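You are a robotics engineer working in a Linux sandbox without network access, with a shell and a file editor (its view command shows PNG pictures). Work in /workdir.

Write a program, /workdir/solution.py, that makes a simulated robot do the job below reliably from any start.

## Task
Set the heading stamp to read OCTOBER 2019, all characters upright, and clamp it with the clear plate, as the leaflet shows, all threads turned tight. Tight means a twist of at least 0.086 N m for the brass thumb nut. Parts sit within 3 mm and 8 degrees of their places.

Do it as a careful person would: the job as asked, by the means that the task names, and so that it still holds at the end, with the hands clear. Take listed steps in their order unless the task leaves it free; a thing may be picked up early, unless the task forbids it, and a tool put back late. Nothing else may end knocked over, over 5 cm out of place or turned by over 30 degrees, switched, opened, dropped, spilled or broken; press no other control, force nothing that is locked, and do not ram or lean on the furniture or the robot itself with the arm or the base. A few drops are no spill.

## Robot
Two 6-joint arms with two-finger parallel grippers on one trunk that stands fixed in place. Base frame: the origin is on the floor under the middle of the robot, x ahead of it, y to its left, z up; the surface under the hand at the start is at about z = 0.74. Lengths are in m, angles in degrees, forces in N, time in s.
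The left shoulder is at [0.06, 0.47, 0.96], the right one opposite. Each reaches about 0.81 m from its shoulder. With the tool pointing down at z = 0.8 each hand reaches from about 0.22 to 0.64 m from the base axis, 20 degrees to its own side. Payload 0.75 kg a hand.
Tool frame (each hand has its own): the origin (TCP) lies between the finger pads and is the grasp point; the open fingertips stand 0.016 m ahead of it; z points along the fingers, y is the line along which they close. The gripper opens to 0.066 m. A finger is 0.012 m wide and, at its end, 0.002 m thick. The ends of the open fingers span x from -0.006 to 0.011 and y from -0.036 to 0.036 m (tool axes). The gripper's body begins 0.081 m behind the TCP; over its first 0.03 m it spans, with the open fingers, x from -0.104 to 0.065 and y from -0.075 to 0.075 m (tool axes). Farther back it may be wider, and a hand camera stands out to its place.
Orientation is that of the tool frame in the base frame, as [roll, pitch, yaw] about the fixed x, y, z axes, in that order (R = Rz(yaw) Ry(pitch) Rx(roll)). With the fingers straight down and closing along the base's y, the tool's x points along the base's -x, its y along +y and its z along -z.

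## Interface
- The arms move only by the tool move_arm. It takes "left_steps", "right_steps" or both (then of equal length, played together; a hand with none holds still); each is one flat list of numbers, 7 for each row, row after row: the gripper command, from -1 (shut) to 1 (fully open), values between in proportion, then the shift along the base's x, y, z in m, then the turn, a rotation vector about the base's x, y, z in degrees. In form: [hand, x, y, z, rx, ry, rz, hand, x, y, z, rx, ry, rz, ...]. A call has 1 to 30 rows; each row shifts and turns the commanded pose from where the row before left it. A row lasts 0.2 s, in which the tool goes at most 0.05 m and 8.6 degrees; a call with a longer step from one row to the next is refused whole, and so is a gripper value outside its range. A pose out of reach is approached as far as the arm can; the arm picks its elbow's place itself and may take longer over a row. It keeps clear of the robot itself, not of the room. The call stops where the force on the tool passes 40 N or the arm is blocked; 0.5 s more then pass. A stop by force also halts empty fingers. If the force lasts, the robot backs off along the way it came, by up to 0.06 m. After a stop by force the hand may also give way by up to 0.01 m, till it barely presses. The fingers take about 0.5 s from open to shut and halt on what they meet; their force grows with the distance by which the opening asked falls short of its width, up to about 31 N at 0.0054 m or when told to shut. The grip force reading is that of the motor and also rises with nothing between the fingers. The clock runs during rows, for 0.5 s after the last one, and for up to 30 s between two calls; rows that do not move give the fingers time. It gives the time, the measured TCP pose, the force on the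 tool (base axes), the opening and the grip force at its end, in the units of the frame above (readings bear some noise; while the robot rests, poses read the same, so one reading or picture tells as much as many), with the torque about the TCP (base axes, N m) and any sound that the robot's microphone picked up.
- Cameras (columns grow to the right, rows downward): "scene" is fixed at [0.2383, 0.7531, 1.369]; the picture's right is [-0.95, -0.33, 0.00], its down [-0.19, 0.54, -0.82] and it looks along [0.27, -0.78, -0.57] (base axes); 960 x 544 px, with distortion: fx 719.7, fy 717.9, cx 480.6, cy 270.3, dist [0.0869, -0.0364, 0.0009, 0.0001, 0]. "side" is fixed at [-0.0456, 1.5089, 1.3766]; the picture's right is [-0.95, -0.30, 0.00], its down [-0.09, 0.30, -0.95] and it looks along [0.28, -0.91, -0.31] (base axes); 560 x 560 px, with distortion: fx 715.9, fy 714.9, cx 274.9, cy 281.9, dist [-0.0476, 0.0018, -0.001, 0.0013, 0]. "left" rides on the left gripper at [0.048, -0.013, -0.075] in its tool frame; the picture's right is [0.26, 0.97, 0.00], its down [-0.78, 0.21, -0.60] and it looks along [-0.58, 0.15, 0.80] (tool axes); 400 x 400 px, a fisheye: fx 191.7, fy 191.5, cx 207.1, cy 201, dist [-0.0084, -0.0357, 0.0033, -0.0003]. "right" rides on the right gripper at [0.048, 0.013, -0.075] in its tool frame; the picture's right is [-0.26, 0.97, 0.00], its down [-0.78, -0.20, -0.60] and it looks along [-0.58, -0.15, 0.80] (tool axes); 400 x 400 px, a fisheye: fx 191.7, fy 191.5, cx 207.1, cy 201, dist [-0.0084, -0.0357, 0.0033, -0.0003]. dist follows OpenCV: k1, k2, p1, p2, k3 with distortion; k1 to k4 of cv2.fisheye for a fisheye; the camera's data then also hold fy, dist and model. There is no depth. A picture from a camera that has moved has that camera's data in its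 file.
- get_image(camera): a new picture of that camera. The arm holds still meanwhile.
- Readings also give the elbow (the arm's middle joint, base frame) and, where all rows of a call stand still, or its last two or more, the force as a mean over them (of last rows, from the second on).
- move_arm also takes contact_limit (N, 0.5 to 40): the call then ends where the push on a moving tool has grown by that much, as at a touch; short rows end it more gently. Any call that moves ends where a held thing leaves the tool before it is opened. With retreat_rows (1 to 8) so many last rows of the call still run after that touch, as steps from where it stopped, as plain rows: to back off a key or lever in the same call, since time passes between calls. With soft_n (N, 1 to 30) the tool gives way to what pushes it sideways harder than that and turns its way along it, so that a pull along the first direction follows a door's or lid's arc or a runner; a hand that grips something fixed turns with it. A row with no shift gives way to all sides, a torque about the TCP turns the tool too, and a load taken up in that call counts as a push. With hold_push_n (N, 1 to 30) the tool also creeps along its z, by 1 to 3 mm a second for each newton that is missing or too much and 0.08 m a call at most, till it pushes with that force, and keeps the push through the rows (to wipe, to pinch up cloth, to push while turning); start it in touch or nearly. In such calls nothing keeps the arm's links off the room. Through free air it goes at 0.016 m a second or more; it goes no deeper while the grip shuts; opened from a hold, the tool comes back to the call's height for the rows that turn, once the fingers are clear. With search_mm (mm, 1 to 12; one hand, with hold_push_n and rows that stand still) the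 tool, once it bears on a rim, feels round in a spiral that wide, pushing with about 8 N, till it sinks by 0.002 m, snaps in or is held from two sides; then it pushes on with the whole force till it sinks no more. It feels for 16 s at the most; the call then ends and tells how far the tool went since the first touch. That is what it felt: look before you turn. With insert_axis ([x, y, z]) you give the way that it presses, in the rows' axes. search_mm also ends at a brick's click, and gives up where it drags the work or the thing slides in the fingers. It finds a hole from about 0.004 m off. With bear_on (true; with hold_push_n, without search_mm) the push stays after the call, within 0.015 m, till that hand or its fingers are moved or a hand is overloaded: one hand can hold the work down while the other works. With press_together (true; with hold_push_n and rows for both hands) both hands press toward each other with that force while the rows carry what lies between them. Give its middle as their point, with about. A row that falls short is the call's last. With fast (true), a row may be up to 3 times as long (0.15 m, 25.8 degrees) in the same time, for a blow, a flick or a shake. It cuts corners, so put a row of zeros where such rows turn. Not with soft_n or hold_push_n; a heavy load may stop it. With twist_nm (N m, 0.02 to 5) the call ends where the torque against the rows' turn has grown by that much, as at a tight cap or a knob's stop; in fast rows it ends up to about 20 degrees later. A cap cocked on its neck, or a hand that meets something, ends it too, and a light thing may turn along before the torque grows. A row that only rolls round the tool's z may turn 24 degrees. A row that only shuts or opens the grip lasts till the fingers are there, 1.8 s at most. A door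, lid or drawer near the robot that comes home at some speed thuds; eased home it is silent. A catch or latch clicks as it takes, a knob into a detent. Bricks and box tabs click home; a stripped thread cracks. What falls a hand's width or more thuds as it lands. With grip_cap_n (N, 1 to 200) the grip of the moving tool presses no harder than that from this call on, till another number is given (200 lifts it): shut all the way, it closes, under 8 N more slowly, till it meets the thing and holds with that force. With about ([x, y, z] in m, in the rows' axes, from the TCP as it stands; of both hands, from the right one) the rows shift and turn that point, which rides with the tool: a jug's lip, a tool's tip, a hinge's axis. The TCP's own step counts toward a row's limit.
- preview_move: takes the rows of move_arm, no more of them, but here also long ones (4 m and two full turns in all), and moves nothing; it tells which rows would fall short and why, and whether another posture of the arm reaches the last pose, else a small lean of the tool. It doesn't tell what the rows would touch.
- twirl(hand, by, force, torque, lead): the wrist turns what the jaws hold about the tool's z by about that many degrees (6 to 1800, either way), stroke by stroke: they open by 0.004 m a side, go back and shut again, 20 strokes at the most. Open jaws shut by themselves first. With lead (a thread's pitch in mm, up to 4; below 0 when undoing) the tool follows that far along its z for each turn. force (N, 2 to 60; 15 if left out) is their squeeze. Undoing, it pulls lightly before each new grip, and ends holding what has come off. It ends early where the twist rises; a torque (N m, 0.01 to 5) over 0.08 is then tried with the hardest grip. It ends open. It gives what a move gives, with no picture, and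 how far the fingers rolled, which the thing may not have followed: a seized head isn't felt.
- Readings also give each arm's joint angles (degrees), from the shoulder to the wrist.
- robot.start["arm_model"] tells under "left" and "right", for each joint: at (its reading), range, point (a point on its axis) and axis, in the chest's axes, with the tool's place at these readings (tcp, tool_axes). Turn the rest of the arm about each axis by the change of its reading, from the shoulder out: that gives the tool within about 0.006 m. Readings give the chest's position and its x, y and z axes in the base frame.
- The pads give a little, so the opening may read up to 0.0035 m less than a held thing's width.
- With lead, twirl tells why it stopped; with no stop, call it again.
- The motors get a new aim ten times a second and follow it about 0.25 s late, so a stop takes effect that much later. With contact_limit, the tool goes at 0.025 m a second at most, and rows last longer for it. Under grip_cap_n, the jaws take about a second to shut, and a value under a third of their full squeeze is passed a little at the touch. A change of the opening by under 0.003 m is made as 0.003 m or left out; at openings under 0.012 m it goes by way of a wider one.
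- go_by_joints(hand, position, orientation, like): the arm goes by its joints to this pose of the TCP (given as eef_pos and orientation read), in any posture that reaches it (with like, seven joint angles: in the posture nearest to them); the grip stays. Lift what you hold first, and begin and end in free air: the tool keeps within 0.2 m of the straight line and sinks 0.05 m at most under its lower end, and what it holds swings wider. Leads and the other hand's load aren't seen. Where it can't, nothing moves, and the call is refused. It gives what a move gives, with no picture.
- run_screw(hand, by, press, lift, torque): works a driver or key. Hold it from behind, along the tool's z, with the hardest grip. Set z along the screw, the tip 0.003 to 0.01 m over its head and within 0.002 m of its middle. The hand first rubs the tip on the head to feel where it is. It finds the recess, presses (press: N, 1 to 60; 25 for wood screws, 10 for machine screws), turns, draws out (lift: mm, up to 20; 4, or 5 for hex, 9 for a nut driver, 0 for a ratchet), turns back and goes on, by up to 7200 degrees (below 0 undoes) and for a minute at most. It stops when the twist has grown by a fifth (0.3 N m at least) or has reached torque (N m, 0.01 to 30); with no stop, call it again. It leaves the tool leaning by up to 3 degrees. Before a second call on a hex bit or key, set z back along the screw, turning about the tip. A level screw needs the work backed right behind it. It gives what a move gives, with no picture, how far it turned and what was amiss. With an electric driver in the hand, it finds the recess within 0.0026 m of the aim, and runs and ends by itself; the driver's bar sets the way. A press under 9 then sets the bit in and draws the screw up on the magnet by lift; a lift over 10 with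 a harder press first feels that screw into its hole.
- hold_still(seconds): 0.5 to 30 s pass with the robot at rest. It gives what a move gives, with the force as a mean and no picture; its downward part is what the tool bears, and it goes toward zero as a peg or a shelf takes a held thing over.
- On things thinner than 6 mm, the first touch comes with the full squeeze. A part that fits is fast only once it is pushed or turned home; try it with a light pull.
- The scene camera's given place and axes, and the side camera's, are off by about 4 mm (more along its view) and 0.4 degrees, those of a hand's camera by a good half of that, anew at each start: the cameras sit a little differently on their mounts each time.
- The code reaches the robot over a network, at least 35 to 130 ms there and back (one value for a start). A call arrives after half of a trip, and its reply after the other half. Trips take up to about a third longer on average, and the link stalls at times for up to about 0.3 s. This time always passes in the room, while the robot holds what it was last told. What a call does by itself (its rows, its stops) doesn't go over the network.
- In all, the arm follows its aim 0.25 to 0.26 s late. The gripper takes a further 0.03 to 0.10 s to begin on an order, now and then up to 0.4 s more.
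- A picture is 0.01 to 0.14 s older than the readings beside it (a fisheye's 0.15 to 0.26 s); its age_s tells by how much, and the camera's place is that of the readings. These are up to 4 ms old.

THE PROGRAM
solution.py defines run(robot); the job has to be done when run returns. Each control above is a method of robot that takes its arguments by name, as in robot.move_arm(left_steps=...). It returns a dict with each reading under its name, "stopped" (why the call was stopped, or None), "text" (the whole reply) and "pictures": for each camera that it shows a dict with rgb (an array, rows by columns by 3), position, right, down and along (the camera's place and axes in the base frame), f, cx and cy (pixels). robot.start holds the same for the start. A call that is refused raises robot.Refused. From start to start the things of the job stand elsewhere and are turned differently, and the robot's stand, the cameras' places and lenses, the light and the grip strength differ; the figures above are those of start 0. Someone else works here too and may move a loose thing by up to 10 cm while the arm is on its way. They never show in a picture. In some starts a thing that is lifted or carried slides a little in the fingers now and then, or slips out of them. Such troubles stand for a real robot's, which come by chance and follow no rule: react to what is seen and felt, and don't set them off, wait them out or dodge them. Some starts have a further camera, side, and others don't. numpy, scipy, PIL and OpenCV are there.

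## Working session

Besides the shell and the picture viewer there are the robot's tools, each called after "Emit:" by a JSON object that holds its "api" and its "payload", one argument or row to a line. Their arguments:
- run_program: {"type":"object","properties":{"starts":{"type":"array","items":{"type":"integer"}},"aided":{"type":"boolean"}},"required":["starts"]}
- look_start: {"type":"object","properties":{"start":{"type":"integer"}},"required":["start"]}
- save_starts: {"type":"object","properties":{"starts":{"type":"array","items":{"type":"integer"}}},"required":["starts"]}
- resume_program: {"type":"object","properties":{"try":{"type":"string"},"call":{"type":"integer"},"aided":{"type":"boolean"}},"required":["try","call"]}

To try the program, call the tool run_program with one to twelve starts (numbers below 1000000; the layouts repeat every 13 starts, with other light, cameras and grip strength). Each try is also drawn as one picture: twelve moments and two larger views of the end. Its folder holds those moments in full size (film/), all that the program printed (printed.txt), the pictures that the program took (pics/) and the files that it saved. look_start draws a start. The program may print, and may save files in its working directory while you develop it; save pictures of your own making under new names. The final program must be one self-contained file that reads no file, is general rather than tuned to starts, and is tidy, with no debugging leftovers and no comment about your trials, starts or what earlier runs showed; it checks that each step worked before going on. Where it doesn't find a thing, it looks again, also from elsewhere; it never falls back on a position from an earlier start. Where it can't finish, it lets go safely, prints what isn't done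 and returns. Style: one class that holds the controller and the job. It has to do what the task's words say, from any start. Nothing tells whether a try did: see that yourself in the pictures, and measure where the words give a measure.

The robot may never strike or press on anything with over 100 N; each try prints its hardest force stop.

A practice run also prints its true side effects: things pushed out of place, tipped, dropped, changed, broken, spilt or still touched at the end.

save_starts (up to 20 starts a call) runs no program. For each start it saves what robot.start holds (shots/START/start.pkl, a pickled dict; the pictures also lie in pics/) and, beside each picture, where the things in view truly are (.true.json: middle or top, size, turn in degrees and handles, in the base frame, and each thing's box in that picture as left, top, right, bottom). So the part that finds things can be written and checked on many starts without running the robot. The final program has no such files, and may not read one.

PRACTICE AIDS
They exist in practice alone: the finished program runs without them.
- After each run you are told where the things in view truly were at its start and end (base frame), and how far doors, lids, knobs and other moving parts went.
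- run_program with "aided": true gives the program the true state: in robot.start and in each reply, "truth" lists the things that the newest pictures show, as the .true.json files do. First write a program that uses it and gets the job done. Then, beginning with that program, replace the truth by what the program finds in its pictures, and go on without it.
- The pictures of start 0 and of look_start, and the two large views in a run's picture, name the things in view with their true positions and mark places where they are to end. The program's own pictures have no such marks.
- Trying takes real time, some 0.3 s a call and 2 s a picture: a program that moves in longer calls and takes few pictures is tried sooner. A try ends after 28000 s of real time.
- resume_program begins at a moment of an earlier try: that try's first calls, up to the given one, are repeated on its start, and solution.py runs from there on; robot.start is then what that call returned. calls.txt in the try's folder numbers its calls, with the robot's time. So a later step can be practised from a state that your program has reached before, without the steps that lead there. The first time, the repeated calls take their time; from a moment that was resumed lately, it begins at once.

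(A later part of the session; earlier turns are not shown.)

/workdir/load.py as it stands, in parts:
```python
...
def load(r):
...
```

```bash
cd /workdir && cat src/o_skills.py; cat src/z_dev.py; cat resume.sh build.sh final.sh
```

```text
    # ------------------------------------------------------------ planning

    def strain(self, arm, tool):
        """How awkward a pose is for an arm: by the hand's lean, by stretch and by roll; infinite out of reach."""
        if not (self.reaches(arm, tool) and self.reaches(arm, raised(tool, 0.04), -0.003)):
            return np.inf
        q, reach = backward(arm.shoulder, tool)
        return lean_of(tool) + 15 * max(0, reach - 0.575) + 0.02 * abs(q[5])

    @staticmethod
    def swept(thing, place, grip):
        """Points that the open hand passes on the last of its way to a grip."""
        points = hand_points(grip_width(thing.kind, grip) + 0.01)
        return np.vstack([apply(drawn_back(place @ grip, distance), points) for distance in (0, 0.015, 0.04)])

    def room_for(self, arm, thing, place, grip, but=()):
        """How clear the open hand keeps of other things on its way to this grip, or None if it can't get there."""
        if lean_of(place @ grip) > deg(58) or not self.reaches(arm, place @ grip):
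            return None
        gap = self.clearance([np.eye(4)], self.swept(thing, place, grip), [thing, *but])
        return gap if gap > -0.0015 else None

    def ways_to_take(self, thing, options=None, but=()):
        """(cost, arm, grip) of those options in which a thing can be taken where it is, the best first."""
        options = options or [(cost, arm, grip) for cost, grip in carrying_grips(thing) for arm in self.arms]
        ways = [(cost + self.strain(arm, thing.pose @ grip) + 150 * max(0, 0.006 - gap), arm, grip)
                for cost, arm, grip in options if (gap := self.room_for(arm, thing, thing.pose, grip, but)) is not None]
        return sorted((way for way in ways if way[0] < np.inf), key=lambda way: way[0])

    def ways_to_mount(self, kind, goals):
        """(cost, arm, grip) of the easier ways to bring a kind of thing to one of the goals."""
        ways = [(min(self.strain(arm, goal @ grip) for goal in goals), arm, grip)
                for arm in self.arms for grip in final_grips(kind)]
        best = min(way[0] for way in ways)
        if best == np.inf:
            raise Setback(f"the place of the {kind} is out of reach")
        return sorted((way for way in ways if way[0] < best + 0.25), key=lambda way: way[0])

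    def free_spots(self, thing, near):
        """Places on the table with room all round for a thing, those nearest to a point first."""
        spots = flat_grid(0.16, 0.42, 0.02).reshape(-1, 3) + [0.38, 0, TABLE + 0.005]
        others = [other for other in self.things if other is not thing]
        room = np.min([distance_to(other, spots) for other in others] + [spots[:, 0] - NEAR_EDGE + 0.015], 0)
        spots = spots[room > (0.045 if thing.kind == "plate" else 0.035)]
        return spots[np.argsort(norm(spots[:, :2] - near[:2]))]

    def fits_in(self, thing, place, gap):
        body = np.vstack([box_points(box, 0.02) for box in thing.boxes])
        return self.clearance([raised(place, 0.001)], body, [thing]) > gap and apply(place, body)[:, 0].min() > NEAR_EDGE

    def place_for(self, arm, thing, grip, tilt, spots, useful):
        """The first pose of this tilt on these spots in which an arm can set a thing down, and which is useful."""
        lean = lean_of(resting(thing.kind, (0, 0), 0, tilt) @ grip)
        spots = spots[norm(spots[:, :2] - arm.shoulder[:2]) < WRIST_REACH - 0.012 + WRIST_TO_TCP * np.sin(lean)]
        for spot, yaw in itertools.product(spots[:200], deg(np.arange(0, 360, 30))):
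            place = resting(thing.kind, spot, yaw, tilt)
            if (self.reaches(arm, place @ grip, 0.012) and abs(self.joints_for(arm, place @ grip)[3]) < 0.7 and useful(place)
                    and (self.room_for(arm, thing, place, grip) or 0) > 0.008 and self.fits_in(thing, place, 0.012)):
                return place
        return None

    def stopover(self, thing, near, useful):
        """An arm, a grip and a place on the table to bring a thing to, or None.

        Upright, the place has to be useful. A tipped thing is turned toward upright, or else laid where that can be done;
        so is a stray peg, whose ends are not told apart.
        """
        def good(place):
            return useful(place) if not tilt_of(place) else any(
                self.reaches(arm, place @ grip, 0.04) and (self.room_for(arm, thing, place, grip) or 0) > 0.008
                for arm in self.arms for grip in turning_grips(thing.kind, tilt_of(place)))

        spots, tilt = self.free_spots(thing, near), tilt_of(thing.pose)
        choices = [(tilt, good, self.ways_to_take(thing))]
        if tilt and not (thing.astray and thing.kind == "peg"):
            ways = self.ways_to_take(thing, list(itertools.product([0], self.arms, turning_grips(thing.kind, tilt))))
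            choices[:0] = [(tilt - 1, good, ways), (tilt - 1, lambda place: True, ways)]
        for new_tilt, test, ways in choices:
            for _, arm, grip in ways[:10]:
                place = self.place_for(arm, thing, grip, new_tilt, spots, test)
                if place is not None:
                    return arm, grip, place
        return None

    def loose_parts(self):
        """The things that are yet to be mounted; nothing else may be moved."""
        return [thing for thing in self.things if thing not in self.mounted and (
            thing.kind in ("plate", "nut")
            or thing.kind == "peg" and (thing.glyph or "?") in WORDS + "?" and not self.is_set(thing))]

    def blockers(self, thing):
        """Loose parts that keep the hand from a thing; first those that block the easiest way."""
        parts, ways = [part for part in self.loose_parts() if part is not thing], []
        for cost, _, grip in self.ways_to_take(thing, but=parts):
            points = self.swept(thing, thing.pose, grip)
            blocking = [part for part in parts if distance_to(part, points).min() < 0.002]
            ways.append((cost + 0.5 * len(blocking), blocking))
        return list(dict.fromkeys(part for _, blocking in sorted(ways, key=lambda way: way[0]) for part in blocking))

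    # ------------------------------------------------------------ taking and setting down

    def take(self, arm, thing, grip):
        """Looks at a thing once more from just above, and grips it."""
        planned, hover = thing.pose.copy(), drawn_back(thing.pose @ grip, 0.04)
        look_first = lean_of(hover) > deg(21) or thing.astray
        if look_first and not self.confirm(thing):
            raise Setback(f"the {thing.kind} isn't where it was")
        arm.opening = FULL_OPENING
        self.hover(arm, hover)
        if not look_first and self.look(arm) is not thing.shot and not (thing in self.things and self.confirm(thing)):
            raise Setback(f"the {thing.kind} isn't where it was")
        if tilt_of(thing.pose) != tilt_of(planned):
            raise Setback(f"the {thing.kind} doesn't rest as it seemed to")
        period = np.pi if thing.kind == "plate" else 2 * np.pi
        turn = wrap(yaw_of(thing.pose @ inverse(planned)), period) * (thing.kind != "nut")
        thing.pose = pose(thing.pose[:3, 3], about(2, turn) @ planned[:3, :3])
        room = self.room_for(arm, thing, planned, grip)
        if norm(thing.pose[:3, 3] - planned[:3, 3]) > 0.008 or abs(turn) > deg(10) or room is None:
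            raise Setback(f"things have moved around the {thing.kind}")
        if norm(self.tool(arm)[:3, 3] - hover[:3, 3]) > 0.01:
            arm.opening = FULL_OPENING
            self.hover(arm, hover)
        tool, width = thing.pose @ grip, grip_width(thing.kind, grip)
        wide = arm.opening = width + float(np.clip(2 * room + 0.004, 0.009, 0.016))
        if higher := self.descend(arm, tool, 0.03 * (thing.kind == "plate")):
            thing.pose, thing.astray = raised(thing.pose, higher + 0.006), True
        self.set_opening(arm, 0.0)
        print("   took", arm.name, thing.kind, thing.glyph, "width", arm.width, "lean", round(np.degrees(lean_of(tool))), "room", round(room, 3))  #DBG
        if not 0.012 < arm.width < width + 0.002:
            self.let_go(arm, wide)
            thing.distance = 1.0
            if thing.astray:
                self.forget(thing)
            raise Setback(f"the fingers have missed the {thing.kind}")
        self.forget(thing)
        arm.held, arm.grip = thing, self.squeezed(thing, grip, inverse(thing.pose) @ self.tool(arm))

    @staticmethod
    def squeezed(thing, planned, reached):
        """The grip once the pads have centred a thing and laid its faces to theirs."""
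        off = inverse(planned) @ reached
        turn = spin_of(off[:3, :3]) * [0, 1, thing.kind == "plate"]
        return planned @ pose(PAD + (apply(off, PAD) - PAD) * [1, 0, 1], spin(turn)) @ pose(-PAD)

    def descend(self, arm, tool, slack=0.0):
        """Brings the open fingers to their grip; a part of a near miss is allowed for at the next try.

        They may come to bear on something higher by up to the slack; gives by how much.
        """
        aim = tool
        for _ in range(3):
            self.glide(arm, drawn_back(aim, 0.018), aim)
            miss = apply(self.tool(arm), PAD) - apply(tool, PAD)
            print("   descended", np.round(miss * 1e3, 1))  #DBG
            if norm(miss * [1, 1, 0.8 if miss[2] > 0 else 1]) < 0.003:
                return 0.0
            if 0.006 < miss[2] < slack:
                return miss[2]
            aim = shifted(aim, -0.3 * miss * (norm(miss) < 0.006))
            self.move(arm, drawn_back(tool, 0.03), stride=0.008)
            self.glide(arm, drawn_back(aim, 0.018))
        raise Setback("the fingers don't get down to their grip")

    def let_go(self, arm, opening):
        self.set_opening(arm, opening)
        self.move(arm, drawn_back(self.tool(arm), 0.035), stride=0.008, rest=3)

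    def release(self, arm, place):
        thing, arm.held = arm.held, None
        thing.pose, thing.distance = place, 1.0
        self.things.append(thing)
        self.let_go(arm, arm.width + 0.013)

    def set_down(self, arm, place):
        tool = place @ arm.grip
        self.travel(arm, raised(tool, 0.02))
        self.glide(arm, raised(tool, 0.008), back=raised)
        self.glide(arm, raised(tool, 0.008), raised(tool, -0.0015), back=raised)
        reached = self.tool(arm) @ inverse(arm.grip)
        print("   set down", np.round(place[:2, 3], 3), np.round((reached[:3, 3] - place[:3, 3]) * 1e3, 1))  #DBG
        if arm.held.kind == "peg" and not arm.held.glyph and not tilt_of(place):
            arm.held.glyph, arm.held.votes = "?", {}
        self.release(arm, pose([*reached[:2, 3], place[2, 3]], place[:3, :3]))

    def carry(self, thing, arm, grip, place):
        """Brings a thing to another place on the table, after a look that this is free."""
        self.look_at(arm, np.r_[place[:2, 3], TABLE + 0.02], 0.17)
        if thing not in self.things or not self.fits_in(thing, place, 0.008):
            raise Setback(f"things have moved where the {thing.kind} is to go")
        self.take(arm, thing, grip)
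        self.set_down(arm, place)
        if thing.glyph == "?" or thing.astray or tilt_of(place) or askew(thing.kind, grip) > 0.1:
            self.confirm(thing)

    def move_aside(self, parts, *away_from):
        """Takes the first of these parts that can be had, or one that blocks them, well away from some poses."""
        points = np.array(away_from)[:, :3, 3]
        for _ in range(2):
            for part in parts:
                plan = self.stopover(part, np.r_[0.3, points[0, 1], TABLE],
                                     lambda place: norm(place[:3, 3] - points).min() > 0.19)
                if plan:
                    return self.carry(part, *plan)
            parts = [blocker for part in parts for blocker in self.blockers(part)]
        raise Setback("no way is free for the hand")

    def fetch(self, thing, goals):
        """Takes a thing in a grip in which it can be mounted and gives the arm, or brings it a step nearer to that."""
        def mountable(place):
            return any(self.reaches(arm, place @ grip, 0.01) and (self.room_for(arm, thing, place, grip) or 0) > 0.004
                       for _, arm, grip in mounts[:6])

        mounts, awkward = self.ways_to_mount(thing.kind, goals), thing.astray or tilt_of(thing.pose)
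        for _, arm, grip in [] if awkward else self.ways_to_take(thing, mounts)[:1]:
            self.take(arm, thing, grip)
            return self.empty_hand(arm) if thing.astray else arm
        if not awkward or self.confirm(thing):
            plan = self.stopover(thing, goals[0][:3, 3], mountable)
            if plan:
                self.carry(thing, *plan)
            else:
                self.move_aside(self.blockers(thing), thing.pose)
        return None

    def empty_hand(self, arm):
        """Sets down on the open table what the hand still holds, or notes where it has lost it."""
        thing, here = arm.held, self.tool(arm)[:3, 3]
        self.set_opening(arm, 0.0)
        if arm.width < 0.004:
            arm.held, self.lost_at = None, here
            return
        place = self.place_for(arm, thing, arm.grip, tilt_of(thing.pose), self.free_spots(thing, here), lambda place: True)
        if place is None:
            raise Setback(f"there is no room to set the {thing.kind} down")
        self.set_down(arm, place)
        self.confirm(thing)

    def look_for(self, kind, found):
        """Looks round where a part was last missed, then all over the table, till found() says so."""
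        shifts = [] if self.lost_at is None else [(0, 0), (-0.08, 0), (0, 0.09), (0.08, 0), (0, -0.09)]
        points = [np.r_[self.lost_at[:2] + shift, TABLE + 0.02] for shift in shifts]
        ring = (self.shoot_at(self.nearest_arm(point), point, 0.2, ANY_SIDE) for point in points)
        self.missing = kind
        for shot in filter(None, itertools.chain(ring, self.sweep())):
            self.note(shot)
            for stray in [thing for thing in self.things if thing.astray and thing.shot is shot]:
                self.confirm(stray)
            if found():
                return
        self.lost_at = None
        raise Setback(f"a {kind} can't be found")

    # ------------------------------------------------------------ pegs

    def insert(self, arm, k):
        """Lowers the held peg till its rubber is in the pocket's mouth, and lets it feel its way from there."""
        def goal(height):
            return raised(self.pocket_pose(k), height - LEDGE) @ arm.grip

        def foot():
            return apply(inverse(self.frame.pose) @ self.tool(arm) @ inverse(arm.grip), -PEG_HEIGHT * UP) - POCKETS[k]

        gate, peg = PEG_HEIGHT + 0.007, arm.held
        for lowest, width in ((0.01, 3), (FRAME_HEIGHT - 0.002, 4)):
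            self.hover_over_frame(arm, lambda: goal(gate + 0.003))
            self.glide(arm, goal(gate), goal(lowest), back=raised)
            print("   peck", k, round(np.degrees(lean_of(self.tool(arm)))), np.round(foot() * 1e3, 1), self.reply[arm.name + "_wrist_force"])  #DBG
            self.feel_down(arm, 8, width)
            print("   search", np.round(foot() * 1e3, 1), (self.reply["stopped"] or "")[30:60])  #DBG
            if foot()[2] < 0.009 and norm(foot()[:2]) < 0.005:
                self.release(arm, self.pocket_pose(k))
                if self.look(arm) is not peg.shot and peg in self.things:
                    self.confirm(peg)
                return
        raise Setback("the peg won't go into its pocket")

    def pegs_for(self, glyph):
        """The pegs that may show a glyph: strays, those read so, doubtful ones, then those on their sides."""
        def say(peg):
            return max([0] + [vote for key, vote in peg.votes.items() if key[0] == glyph]) / max([1e-9, *peg.votes.values()])

        loose = [peg for peg in self.things if peg.kind == "peg" and not self.is_set(peg)]
        read = [peg for peg in loose
                if peg.glyph == glyph or peg.glyph and (not peg.votes or say(peg) > 0.3 and peg.distance > 0.16)]
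        read.sort(key=lambda peg: (peg.glyph != glyph, -say(peg), norm(peg.pose[:3, 3] - self.frame.pose[:3, 3])))
        unread = sorted((peg for peg in loose if not peg.glyph), key=lambda peg: not peg.sure)
        return sorted(read + unread, key=lambda peg: not peg.astray)

    def set_peg(self, k):
        def enough():
            return len(self.pegs_for(WORDS[k])) >= sum(not self.pocket_done(j) for j in places)

        places = [j for j, glyph in enumerate(WORDS) if glyph == WORDS[k]]
        for peg in [thing for thing in self.riders() if thing.kind == "peg" and not self.is_set(thing)][:1]:
            if self.confirm(peg) and not self.is_set(peg):
                self.move_aside([peg], peg.pose)
            return
        if not enough():
            return self.look_for("peg", enough)
        peg = self.pegs_for(WORDS[k])[0]
        if peg.glyph not in (None, WORDS[k]):
            self.confirm(peg)
        elif arm := self.fetch(peg, [self.pocket_pose(k)]):
            self.insert(arm, k)
            self.recalibrate()

    def read_words(self):
        """Reads all set pegs once more before the plate covers them."""
        middle = raised(self.frame.pose, PEG_HEIGHT)[:3, 3]
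        shot = self.look_at(self.nearest_arm(middle), middle, 0.15)
        for peg in [peg for peg in self.things if self.is_set(peg) and peg.shot is not shot]:
            if peg.shot is not shot:
                self.confirm(peg)
        self.proofread = all(map(self.pocket_done, range(len(WORDS))))


import pickle, traceback, builtins, base64, zlib, io
builtins.Thing = Thing; Thing.__module__ = 'builtins'
SNAP = None
class _P(pickle.Pickler):
    def persistent_id(self, o): return 1 if isinstance(o, np.ndarray) and o.size > 100000 else None
class _U(pickle.Unpickler):
    def persistent_load(self, i): return None
class _Counted:
    def __init__(s, r): s.r = r; s.n = 0; s.start = r.start; s.Refused = r.Refused
    def __getattr__(s, name):
        def g(*a, **k):
            s.n += 1; s.last = getattr(s.r, name)(*a, **k)
            odd = [l for l in s.last['text'].split('\n') if name != 'get_image' and l and not l.startswith(('left_', 'right_', 'chest', 'time_s', 'truth', 'left joints allow', 'right joints allow')) and 'sank and bears' not in l]
            if odd: print('   text', name, odd)
            if name == 'go_by_joints': print('   sync')
            return s.last
        return g
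def run(robot):
    robot = _Counted(robot); log = []; snaps = {}
    if SNAP:
        s = StampSetter.__new__(StampSetter); robot.n, state = _U(io.BytesIO(zlib.decompress(base64.b64decode(SNAP)))).load()
        s.proofread = True; s.nut_slides = [[], []]; s.tries = collections.Counter(); vars(s).update(state); s.robot = robot
        for t in s.mounted: t.stops = getattr(t, 'stops', 0); t.seated = getattr(t, 'seated', False)
    else:
        s = StampSetter(robot)
    shoot = s.shoot
    def keep(e):
        with open('log.pkl', 'ab') as f: pickle.dump(e, f)
    globals()['print'] = lambda *a: builtins.print('[%d]' % robot.n, *a, file=open('log.txt', 'a'))
    def logged(arm):
        shot = shoot(arm)
        keep(dict(call=robot.n, hand=arm.name, q=arm.q, view=SimpleNamespace(**{**vars(shot.view), 'rgb': np.uint8(shot.view.rgb)}), truth=robot.last.get('truth'), width=arm.width, grip=arm.grip,
                        held=arm.held and arm.held.kind, glyph=arm.held and arm.held.glyph, tool=s.tool(arm), mount=arm.fingers and mount_of(arm),
                        things=[(t.kind, t.glyph, t.pose.copy(), t.boxes) for t in s.things]))
        return shot
    s.shoot = logged
    def snap():
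        f = io.BytesIO(); _P(f).dump((robot.n, {k: v for k, v in vars(s).items() if k != 'robot' and not callable(v)} | {'reply': {k: v for k, v in s.reply.items() if k != 'pictures'}}))
        snaps[robot.n] = base64.b64encode(zlib.compress(f.getvalue())).decode()
    for name in ('slide_frame', 'set_peg', 'set_plate', 'start_nut', 'run_down', 'tighten'):
        def wrapf(f):
            def g(*a):
                snap(); return f(*a)
            return g
        if hasattr(s, name): setattr(s, name, wrapf(getattr(s, name)))
    try:
        globals().get('experiment', StampSetter.run)(s)
    except Exception:
        print(traceback.format_exc())
    snap()
    import resource; print('peak MB', resource.getrusage(resource.RUSAGE_SELF).ru_maxrss // 1024, 'cpu', round(resource.getrusage(resource.RUSAGE_SELF).ru_utime))
    pickle.dump(snaps, open('snaps.pkl', 'wb'))
#!/bin/bash
# resume.sh run_dir call [extra files]
cd /workdir; python3 - "$1" "$2" <<'P'
import pickle,sys
S=pickle.load(open('runs/'+sys.argv[1]+'/snaps.pkl','rb')); print(sorted(S))
open('/tmp/snap.py','w').write('\nSNAP = %r\n'%S[int(sys.argv[2])])
P
./build.sh src/z_dev.py /tmp/snap.py ${@:3}
#!/bin/bash
cd /workdir; cat src/[a-e]_*.py src/[m-p]_*.py $@ > solution.py; python3 -m pyflakes solution.py 2>/dev/null; python3 -c "import ast;ast.parse(open('solution.py').read())"; wc -l solution.py
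#!/bin/bash
cd /workdir; cat src/[a-e]_*.py src/[m-p]_*.py | grep -v '#DBG' > solution.py; python3 -m py_compile solution.py && wc -l solution.py
```

```bash
cd /workdir && sed -n '/laying the plate/,$p' runs/058_start314/log.txt | cut -c1-220 | head -70; grep -n "STUD_HEIGHT =\|KNOB_HEIGHT\|NUT_HEIGHT =\|SHEET" src/[a-e]_*.py | head -20; python3 -c "
import pickle;print(sorted(pickle.load(open('runs/058_start314/snaps.pkl','rb'))))"
```

```text
[343] laying the plate on 848.1
[345]    frame [-0.3 -0.6] 0.43
[347]    frame [0.8 1.3] -0.41
[350]    descended [-1.4 -1.2  0.7]
[351]    took right plate None width 0.0145 lean 35 room 0.013
[354]    set down [0.36 0.04] [-0.8 -0.5  0.5]
[360]    descended [-0.4 -0.5 -0.2]
[361]    took right plate None width 0.0148 lean 16 room 0.03
[364]    frame [-0.8 -1.2] 0.2
[364]    frame [0.4 0.9] -0.29
[365]    plate peck 17 [[83.4, 0.0, 46.6], [-86.6, -0.5, 46.9]] [-5.1, -5.3, 8.0]
[366]    text move_arm ['the right tool went since the first touch: [-0.0001, 0.0007, -0.0053]']
[366]    plate search [[82.6, 0.4, 41.5], [-87.4, -1.3, 41.1]]  it sank and bears again, or is held from two sides; the commanded pose is now the measured one
[369]    frame [-0.1 -1.1] 0.28
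[369]    frame [0.5 0.7] -0.36
[369]    sits plate [ 1.9 -3.3] 0.52 1.0
[371]    sync
[373]    frame [-0.6 -0.4] 0.31
[373]    frame [-0.1 -0. ] -0.32
[373]    sits plate [ 2.6 -0.4] 0.34 1.0
[373] starting nut 1 919.0
[375]    frame [ 0.1 -0.4] 0.42
[379]    descended [1.3 0.5 0.4]
[380]    took right nut None width 0.0177 lean 5 room 0.02
[383]    set down [0.4 0. ] [0.7 0.7 0.6]
[390]    frame [-99.   -4.2] -7.64
[391]    descended [-1.7  1.   0.6]
[392]    took left nut None width 0.018 lean 0 room 0.007
[396]    frame [-0.1  0.1] -0.17
[397]    nut peck [ 0.5 -0.2 -1.4] [-1.8, 0.5, 9.0]
[399]    nut roll [ 0.3 -0.2 -2.6] [7.9, -6.2, -3.0] None
[401] drawing the frame nearer 999.4
[404]    frame [-0.2 -0.5] -0.07
[405]    descended [-1.3 -0.1 -1.1]
[406]    slide left 0 [-0.   -0.06  0.  ] 0 0.018 0.617
[407]    slid [ 0.019 -0.036 -0.   ] [-14.1, 20.3, 5.0] 0.018 None
[407]    frame [36.2  0.9] -1.09
[411]    frame [1.7 6.2] -4.6
[411] running nut 1 down 1022.2
[413]    sync
[416]    sits nut [1.8 0.5] 0.55 1.0
[416]    frame [1.8 0.5] 0.0
[417]    descended [0.9 0.2 0.6]
[420]    stroke 0 0.06 599 300 False 0.0174 [ 1.2  0.5 -5.4] [] 
[426]    sits nut [-0.2  0.5] 0.56 1.0
[426]    frame [-0.2  0.5] 0.0
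[427]    descended [-0.2 -0.2  0.6]
[430]    stroke 0 0.06 899 300 False 0.018 [ 0.3  0.5 -5.9] [] 
[436]    sits nut [ 0.4 -0.1] 0.5 0.99
[436]    frame [ 0.4 -0.1] 0.0
[437]    descended [-0.2  0.6 -0.6]
[440]    stroke 0 0.06 1199 300 False 0.0177 [ -2.2   1.3 -10.4] [] 
[446]    sits nut [-0.3 -1.4] 0.56 1.0
[446]    frame [-0.3 -1.4] 0.0
[447]    descended [ 1.  -0.6 -0.2]
[450]    stroke 0 0.06 1498 300 False 0.0174 [ 1.7  0.3 -6.8] [] 
[456]    sits nut [-0.1  0.8] 0.5 0.99
[456]    frame [-0.1  0.8] 0.0
[457]    descended [-0.5  0.5 -0.9]
[460]    stroke 0 0.06 1798 300 False 0.018 [-0.6  0.7 -6.8] [] 
[466]    sits nut [-0.1 -0.5] 0.47 0.99
[466]    frame [-0.1 -0.5] 0.0
[467]    descended [0.8 0.9 0.1]
[470]    stroke 0 0.06 2051 253 False 0.018 [ 0.9  0.2 -6. ] [] 
[472] starting nut 2 1210.7
[474]    sync
[479]    descended [1.3 0.7 1. ]
[480]    took right nut None width 0.0177 lean 0 room 0.03
[483]    frame [-1.   1.5] 0.0
[484]    nut peck [-1.1  0.4 -2.3] [1.7, 1.6, 3.4]
src/c_find.py:6:NUT_RADIUS, NUT_HEIGHT = 0.009, 0.014
src/c_find.py:7:KNOB_RADIUS, KNOB_HEIGHT, SHEET = 0.008, 0.026, 0.006
src/c_find.py:14:    "plate": [((-KNOB_RADIUS, -KNOB_RADIUS, -KNOB_HEIGHT), (KNOB_RADIUS, KNOB_RADIUS, 0)),
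src/c_find.py:15:              ((-0.095, -0.028, -KNOB_HEIGHT), (0.095, 0.028, SHEET - KNOB_HEIGHT))],
src/c_find.py:200:PLATE_RIM = rectangle(0, 0, 0.095, 0.028, SHEET - KNOB_HEIGHT, 0.008)
src/c_find.py:326:    "plate": [(0, KNOB_HEIGHT, disc(0.0078))],
[62, 73, 98, 113, 135, 154, 168, 186, 203, 219, 238, 252, 271, 288, 307, 323, 343, 356, 373, 385, 401, 411, 422, 432, 442, 452, 462, 472, 488, 498, 508, 521, 532, 542, 552, 562, 571, 584, 592, 607, 618, 630, 645]
```

```bash
cd /workdir && grep -h "plate peck\|plate search\|plate seat\|sits plate" runs/0[3-5]*_start*/log.txt | cut -c1-200 | tail -150
```

```text
[356]    sits plate [-0.3 -2. ] 0.49 1.0
[317]    plate peck 0 [[-84.7, 1.7, 48.9], [85.3, 0.1, 48.6]] [-1.6, -2.2, 15.0]
[318]    plate search [[-85.0, 0.7, 35.0], [85.0, 0.9, 35.3]]  it sank and bears again, or is held from two sides; the commanded pose is now the measured one
[321]    sits plate [-0.1  0.8] 0.51 1.0
[362]    plate peck 0 [[85.1, -0.3, 41.8], [-84.9, -0.1, 42.2]] [1.1, 0.2, 4.8]
[363]    plate seat [[85.2, -0.2, 34.8], [-84.8, 0.0, 35.2]]
[366]    sits plate [-0.   0.5] 0.57 1.0
[349]    plate peck 13 [[85.3, -0.5, 48.8], [-84.7, -0.3, 48.4]] [-0.5, -2.4, 13.9]
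[350]    plate search [[85.3, -1.7, 35.3], [-84.7, -1.2, 35.3]]  it sank and bears again, or is held from two sides; the commanded pose is now the measured one
[353]    sits plate [-0.  -0.7] 0.58 1.0
[388]    plate peck 36 [[86.0, 2.1, 43.1], [-84.0, 1.9, 42.1]] [-6.4, 10.8, 5.1]
[389]    plate seat [[86.5, 2.1, 37.2], [-83.5, 1.9, 36.1]]
[392]    sits plate [-2.3  3.9] 0.45 0.93
[395]    sits plate [1.3 0.7] 0.39 1.0
[321]    plate peck 13 [[86.0, 3.0, 50.9], [-84.0, 2.9, 50.8]] [-3.1, -3.5, 16.7]
[322]    plate search [[85.2, 0.2, 38.9], [-84.8, 0.7, 38.9]]  it sank and bears again, or is held from two sides; the commanded pose is now the measured one
[325]    sits plate [-0.2  0. ] 0.59 1.0
[420]    plate peck 0 [[-85.2, 0.0, 40.5], [84.8, -0.3, 41.2]] [2.1, 2.0, 3.3]
[421]    plate seat [[-85.6, 0.2, 35.0], [84.4, -0.2, 34.9]]
[424]    sits plate [-0.8 -0.6] 0.56 1.0
[421]    plate peck 0 [[85.0, -0.5, 42.6], [-85.0, -0.2, 42.8]] [1.3, 0.4, 3.3]
[422]    plate seat [[85.2, -0.7, 34.1], [-84.8, 0.1, 34.1]]
[425]    sits plate [-0.3  0.6] 0.54 1.0
[371]    plate peck 0 [[86.0, 0.1, 42.4], [-84.0, 0.7, 42.3]] [0.9, 2.3, 3.9]
[372]    plate seat [[85.7, 0.3, 35.8], [-84.2, 1.0, 36.1]]
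[375]    sits plate [-0.7  0.1] 0.5 1.0
[418]    plate peck 0 [[86.6, -1.3, 50.1], [-83.4, -1.0, 49.8]] [-2.0, -3.5, 19.7]
[419]    plate search [[85.4, -0.0, 35.6], [-84.6, 0.1, 35.9]]  it sank and bears again, or is held from two sides; the commanded pose is now the measured one
[422]    sits plate [-0.6 -0.3] 0.52 1.0
[363]    plate peck 1 [[84.6, 0.0, 41.7], [-85.4, 0.3, 41.3]] [3.4, 2.3, 3.4]
[364]    plate seat [[84.8, 0.3, 34.9], [-85.2, 0.7, 34.6]]
[367]    sits plate [0.2 0.5] 0.54 1.0
[359]    plate peck 0 [[85.1, 0.5, 42.7], [-84.9, -0.2, 43.3]] [0.0, -0.3, 2.5]
[360]    plate seat [[85.5, -0.0, 34.9], [-84.5, -0.0, 35.1]]
[363]    sits plate [-0.4  0.6] 0.56 1.0
[358]    plate peck 14 [[85.4, 5.1, 50.1], [-84.6, 5.1, 49.7]] [-2.2, -2.7, 14.7]
[359]    plate search [[85.0, -2.4, 34.9], [-85.0, -0.8, 34.0]]  it sank and bears again, or is held from two sides; the commanded pose is now the measured one
[362]    sits plate [-0.2 -0.7] 0.58 1.0
[388]    plate peck 0 [[-85.0, 1.4, 42.2], [85.0, 0.6, 42.4]] [0.2, 0.9, 3.5]
[389]    plate seat [[-84.8, 1.5, 35.0], [85.2, 0.5, 35.5]]
[392]    sits plate [ 0.5 -0.1] 0.53 1.0
[344]    plate peck 8 [[84.9, -1.3, 39.7], [-85.1, -0.9, 39.2]] [-1.1, -1.7, 3.0]
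[345]    plate seat [[84.5, -0.8, 35.1], [-85.5, -0.5, 35.1]]
[348]    sits plate [0.5 1.2] 0.61 0.99
[356]    plate peck 1 [[84.2, 0.6, 42.2], [-85.8, 0.0, 42.9]] [1.2, 0.6, 4.0]
[357]    plate seat [[84.4, 0.1, 35.1], [-85.6, -0.1, 35.4]]
[360]    sits plate [0.5 0. ] 0.51 1.0
[348]    plate peck 12 [[84.9, 0.3, 38.9], [-85.1, 0.1, 39.9]] [-0.2, -1.6, 4.3]
[349]    plate seat [[85.4, 1.2, 34.9], [-84.6, 1.1, 35.6]]
[352]    sits plate [0.1 0.2] 0.74 1.0
[381]    plate peck 9 [[83.9, 1.5, 49.0], [-86.1, 1.7, 48.4]] [-1.4, -1.5, 10.2]
[382]    plate search [[84.8, 1.9, 36.8], [-85.2, 2.1, 36.0]]  it sank and bears again, or is held from two sides; the commanded pose is now the measured one
[385]    sits plate [ 0.2 -0.3] 0.68 1.0
[486]    plate peck 0 [[85.1, 0.3, 40.4], [-84.9, 1.3, 40.5]] [-1.7, -0.5, 3.6]
[487]    plate seat [[84.9, 0.4, 33.6], [-85.1, 1.2, 33.1]]
[490]    sits plate [-0.  -0.5] 0.56 0.99
[343]    plate peck 16 [[-86.0, -0.8, 41.6], [84.0, -0.5, 42.2]] [0.6, 0.8, 2.8]
[344]    plate seat [[-86.3, -0.7, 34.3], [83.7, -0.6, 34.6]]
[347]    sits plate [-0.6 -1.5] 0.55 0.99
[394]    plate peck 1 [[84.0, 2.5, 47.6], [-86.0, 3.2, 48.2]] [2.4, 2.3, 9.5]
[395]    plate search [[85.7, 0.0, 34.1], [-84.3, -0.9, 37.4]]  it sank and bears again, or is held from two sides; the commanded pose is now the measured one
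[398]    sits plate [-0.6  0.8] 0.46 1.0
[347]    plate peck 12 [[84.8, -1.0, 42.5], [-85.2, -0.5, 42.7]] [1.7, 1.8, 3.9]
[348]    plate seat [[85.0, -0.9, 34.9], [-85.0, -0.5, 35.3]]
[351]    sits plate [ 0.2 -0.5] 0.73 1.0
[354]    plate peck 8 [[84.8, -0.8, 40.2], [-85.2, -0.4, 40.4]] [-2.1, -2.6, 3.5]
[355]    plate seat [[84.7, -0.5, 35.0], [-85.3, -0.2, 35.2]]
[358]    sits plate [ 0.4 -0.9] 0.73 0.99
[416]    plate peck 1 [[86.5, 4.2, 51.4], [-83.5, 4.3, 51.0]] [1.1, -0.2, 14.5]
[417]    plate search [[84.3, 6.7, 44.2], [-85.7, 7.2, 41.0]]  it sank and bears again, or is held from two sides; the commanded pose is now the measured one
[423]    plate peck 1 [[85.6, 3.6, 50.7], [-84.4, 3.2, 49.4]] [7.5, 4.7, 15.9]
[424]    plate search [[85.7, 1.2, 49.8], [-84.2, 3.8, 48.0]] 
[430]    plate peck 1 [[86.7, 3.7, 49.0], [-83.2, 1.7, 48.5]] [0.6, -0.2, 12.7]
[431]    plate search [[86.0, 1.2, 47.8], [-84.0, 2.0, 46.6]] 
[437]    plate peck 1 [[86.1, 0.9, 47.2], [-83.9, 2.1, 47.4]] [7.6, 3.8, 11.7]
[438]    plate search [[85.9, -0.4, 48.0], [-84.1, 3.8, 46.9]] 
[444]    plate peck 1 [[86.8, 4.3, 47.4], [-83.1, -0.0, 47.1]] [6.7, 3.4, 12.6]
[445]    plate search [[86.7, 2.1, 47.7], [-83.3, 1.8, 47.0]] 
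[451]    plate peck 1 [[86.3, 0.4, 47.8], [-83.6, 3.6, 46.6]] [7.9, 5.7, 12.1]
[452]    plate search [[87.8, -0.8, 48.1], [-82.0, 6.8, 46.5]] 
[471]    plate peck 0 [[84.6, 0.1, 40.3], [-85.4, 0.8, 39.7]] [-1.4, -0.9, 3.3]
[472]    plate seat [[84.9, 0.7, 34.5], [-85.1, 1.3, 33.9]]
[475]    sits plate [ 0.  -0.8] 0.54 1.0
[353]    plate peck 17 [[-86.3, -1.5, 41.6], [83.7, -1.0, 42.1]] [-3.9, -3.4, 2.1]
[354]    plate seat [[-86.1, 0.3, 35.1], [83.9, -0.1, 34.7]]
[357]    sits plate [-1.3 -1.4] 0.57 0.99
[451]    plate peck 16 [[84.0, -1.3, 41.0], [-86.0, -0.8, 40.3]] [1.2, 2.6, 2.7]
[452]    plate seat [[84.4, -1.2, 35.6], [-85.6, -0.8, 34.6]]
[455]    sits plate [0.  1.7] 0.5 0.98
[501]    plate peck 8 [[85.4, -0.3, 40.6], [-84.6, -0.9, 41.3]] [1.5, 1.1, 2.9]
[502]    plate seat [[84.5, 0.1, 34.0], [-85.5, -0.3, 34.9]]
[505]    sits plate [0. 1.] 0.56 0.97
[599]    plate peck 0 [[-84.0, -0.7, 43.1], [86.0, -0.2, 42.8]] [1.7, 0.9, 4.7]
[600]    plate seat [[-84.2, -1.2, 36.0], [85.8, -0.1, 35.1]]
[603]    sits plate [ 0.8 -0.5] 0.5 0.99
[501]    plate peck 1 [[84.5, -2.5, 47.4], [-85.5, -2.7, 49.2]] [-1.0, -1.5, 13.7]
[502]    plate search [[84.7, -0.9, 34.3], [-85.3, -0.4, 36.6]]  it sank and bears again, or is held from two sides; the commanded pose is now the measured one
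[505]    sits plate [-0.2  0.5] 0.48 1.0
[492]    plate peck 0 [[84.9, 0.0, 41.8], [-85.1, 0.1, 42.6]] [2.8, 1.5, 4.7]
[493]    plate seat [[85.3, -0.6, 34.7], [-84.7, -0.1, 35.2]]
[496]    sits plate [-0.4  0.4] 0.54 1.0
[545]    plate peck 0 [[85.5, 0.1, 40.2], [-84.5, -0.2, 40.2]] [3.1, 1.9, 3.9]
[546]    plate seat [[85.2, 0.4, 34.8], [-84.8, 0.2, 35.1]]
[549]    sits plate [-0.3  0.1] 0.5 0.99
[388]    plate peck 0 [[85.0, 1.6, 47.1], [-85.0, 1.7, 47.2]] [-1.1, -0.2, 10.1]
[389]    plate search [[85.3, 1.6, 33.5], [-84.7, 1.7, 33.1]]  it sank and bears again, or is held from two sides; the commanded pose is now the measured one
[392]    sits plate [-0.2 -0.8] 0.47 1.0
[346]    plate peck 16 [[-86.5, -0.6, 40.5], [83.5, -0.1, 40.7]] [-0.1, 1.1, 3.9]
[347]    plate seat [[-86.1, -0.5, 34.8], [83.9, -0.0, 34.8]]
[350]    sits plate [-0.7 -1.8] 0.52 0.96
[395]    plate peck 0 [[85.1, -1.9, 40.3], [-84.9, -1.8, 40.1]] [-0.7, 0.7, 4.1]
[396]    plate seat [[85.0, -1.4, 34.4], [-85.0, -1.4, 34.9]]
[399]    sits plate [-0.2  0.5] 0.49 0.99
[362]    plate peck 0 [[84.6, -0.0, 40.8], [-85.4, 1.3, 41.4]] [1.3, 1.3, 3.5]
[363]    plate seat [[84.5, 0.1, 35.8], [-85.5, 1.5, 36.1]]
[366]    sits plate [ 0.4 -1.4] 0.53 1.0
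[349]    plate peck 0 [[84.4, 0.8, 48.4], [-85.6, 1.0, 48.4]] [0.4, 0.3, 13.9]
[350]    plate search [[84.4, 0.7, 35.0], [-85.6, 0.8, 35.0]]  it sank and bears again, or is held from two sides; the commanded pose is now the measured one
[353]    sits plate [0.5 0. ] 0.55 1.0
[347]    plate peck 8 [[84.3, -1.3, 39.9], [-85.7, -1.1, 39.9]] [1.8, 2.7, 2.7]
[348]    plate seat [[84.8, 0.3, 34.6], [-85.2, 0.1, 34.7]]
[351]    sits plate [0.4 0.9] 0.56 1.0
[378]    plate peck 0 [[-85.4, 0.6, 43.1], [84.6, -0.3, 43.1]] [3.2, 1.4, 4.5]
[379]    plate seat [[-85.2, 0.0, 35.3], [84.8, -0.6, 35.7]]
[382]    sits plate [ 0.1 -0.6] 0.59 1.0
[395]    plate peck 0 [[85.0, -0.2, 40.2], [-85.0, 0.6, 40.3]] [-1.3, -1.4, 3.4]
[396]    plate seat [[85.1, 0.6, 33.4], [-84.9, 1.3, 33.0]]
[399]    sits plate [-0.2 -0.4] 0.59 1.0
[365]    plate peck 17 [[83.4, 0.0, 46.6], [-86.6, -0.5, 46.9]] [-5.1, -5.3, 8.0]
[366]    plate search [[82.6, 0.4, 41.5], [-87.4, -1.3, 41.1]]  it sank and bears again, or is held from two sides; the commanded pose is now the measured one
[369]    sits plate [ 1.9 -3.3] 0.52 1.0
[373]    sits plate [ 2.6 -0.4] 0.34 1.0
[413]    plate peck 0 [[85.3, -0.1, 41.7], [-84.7, 1.2, 41.3]] [0.2, -0.8, 3.6]
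[414]    plate seat [[85.8, 0.1, 39.5], [-84.2, 1.1, 39.1]]
[417]    sits plate [-0.3 -0.7] 0.52 1.0
[361]    plate peck 0 [[84.5, 0.0, 42.0], [-85.5, 0.4, 42.0]] [3.1, 1.7, 4.0]
[362]    plate seat [[84.5, -0.3, 35.0], [-85.5, 0.3, 35.4]]
[365]    sits plate [-0.2  0.9] 0.54 1.0
[337]    plate peck 13 [[85.0, 0.1, 42.2], [-85.0, -0.5, 41.6]] [2.3, 1.1, 4.5]
[338]    plate seat [[85.2, 0.8, 35.9], [-84.8, 0.1, 34.5]]
[341]    sits plate [ 0.2 -0.1] 0.66 1.0
[413]    plate peck 0 [[85.2, 0.5, 42.1], [-84.8, -0.1, 42.1]] [0.8, 1.2, 3.7]
[414]    plate seat [[85.1, 0.4, 34.6], [-84.9, 0.1, 34.6]]
[417]    sits plate [-0.3 -0.8] 0.7 1.0
[370]    plate peck 0 [[84.2, 0.2, 39.9], [-85.8, -0.3, 41.0]] [1.2, 0.9, 3.6]
[371]    plate seat [[84.0, 0.3, 34.2], [-86.0, -0.2, 35.3]]
[374]    sits plate [0.7 0.5] 0.57 1.0
[398]    plate peck 0 [[-85.9, -0.4, 43.3], [84.1, -0.4, 42.4]] [1.4, 2.5, 4.9]
[399]    plate seat [[-85.3, -0.4, 35.8], [84.7, -0.6, 35.5]]
[402]    sits plate [0.2 0.3] 0.51 1.0
```

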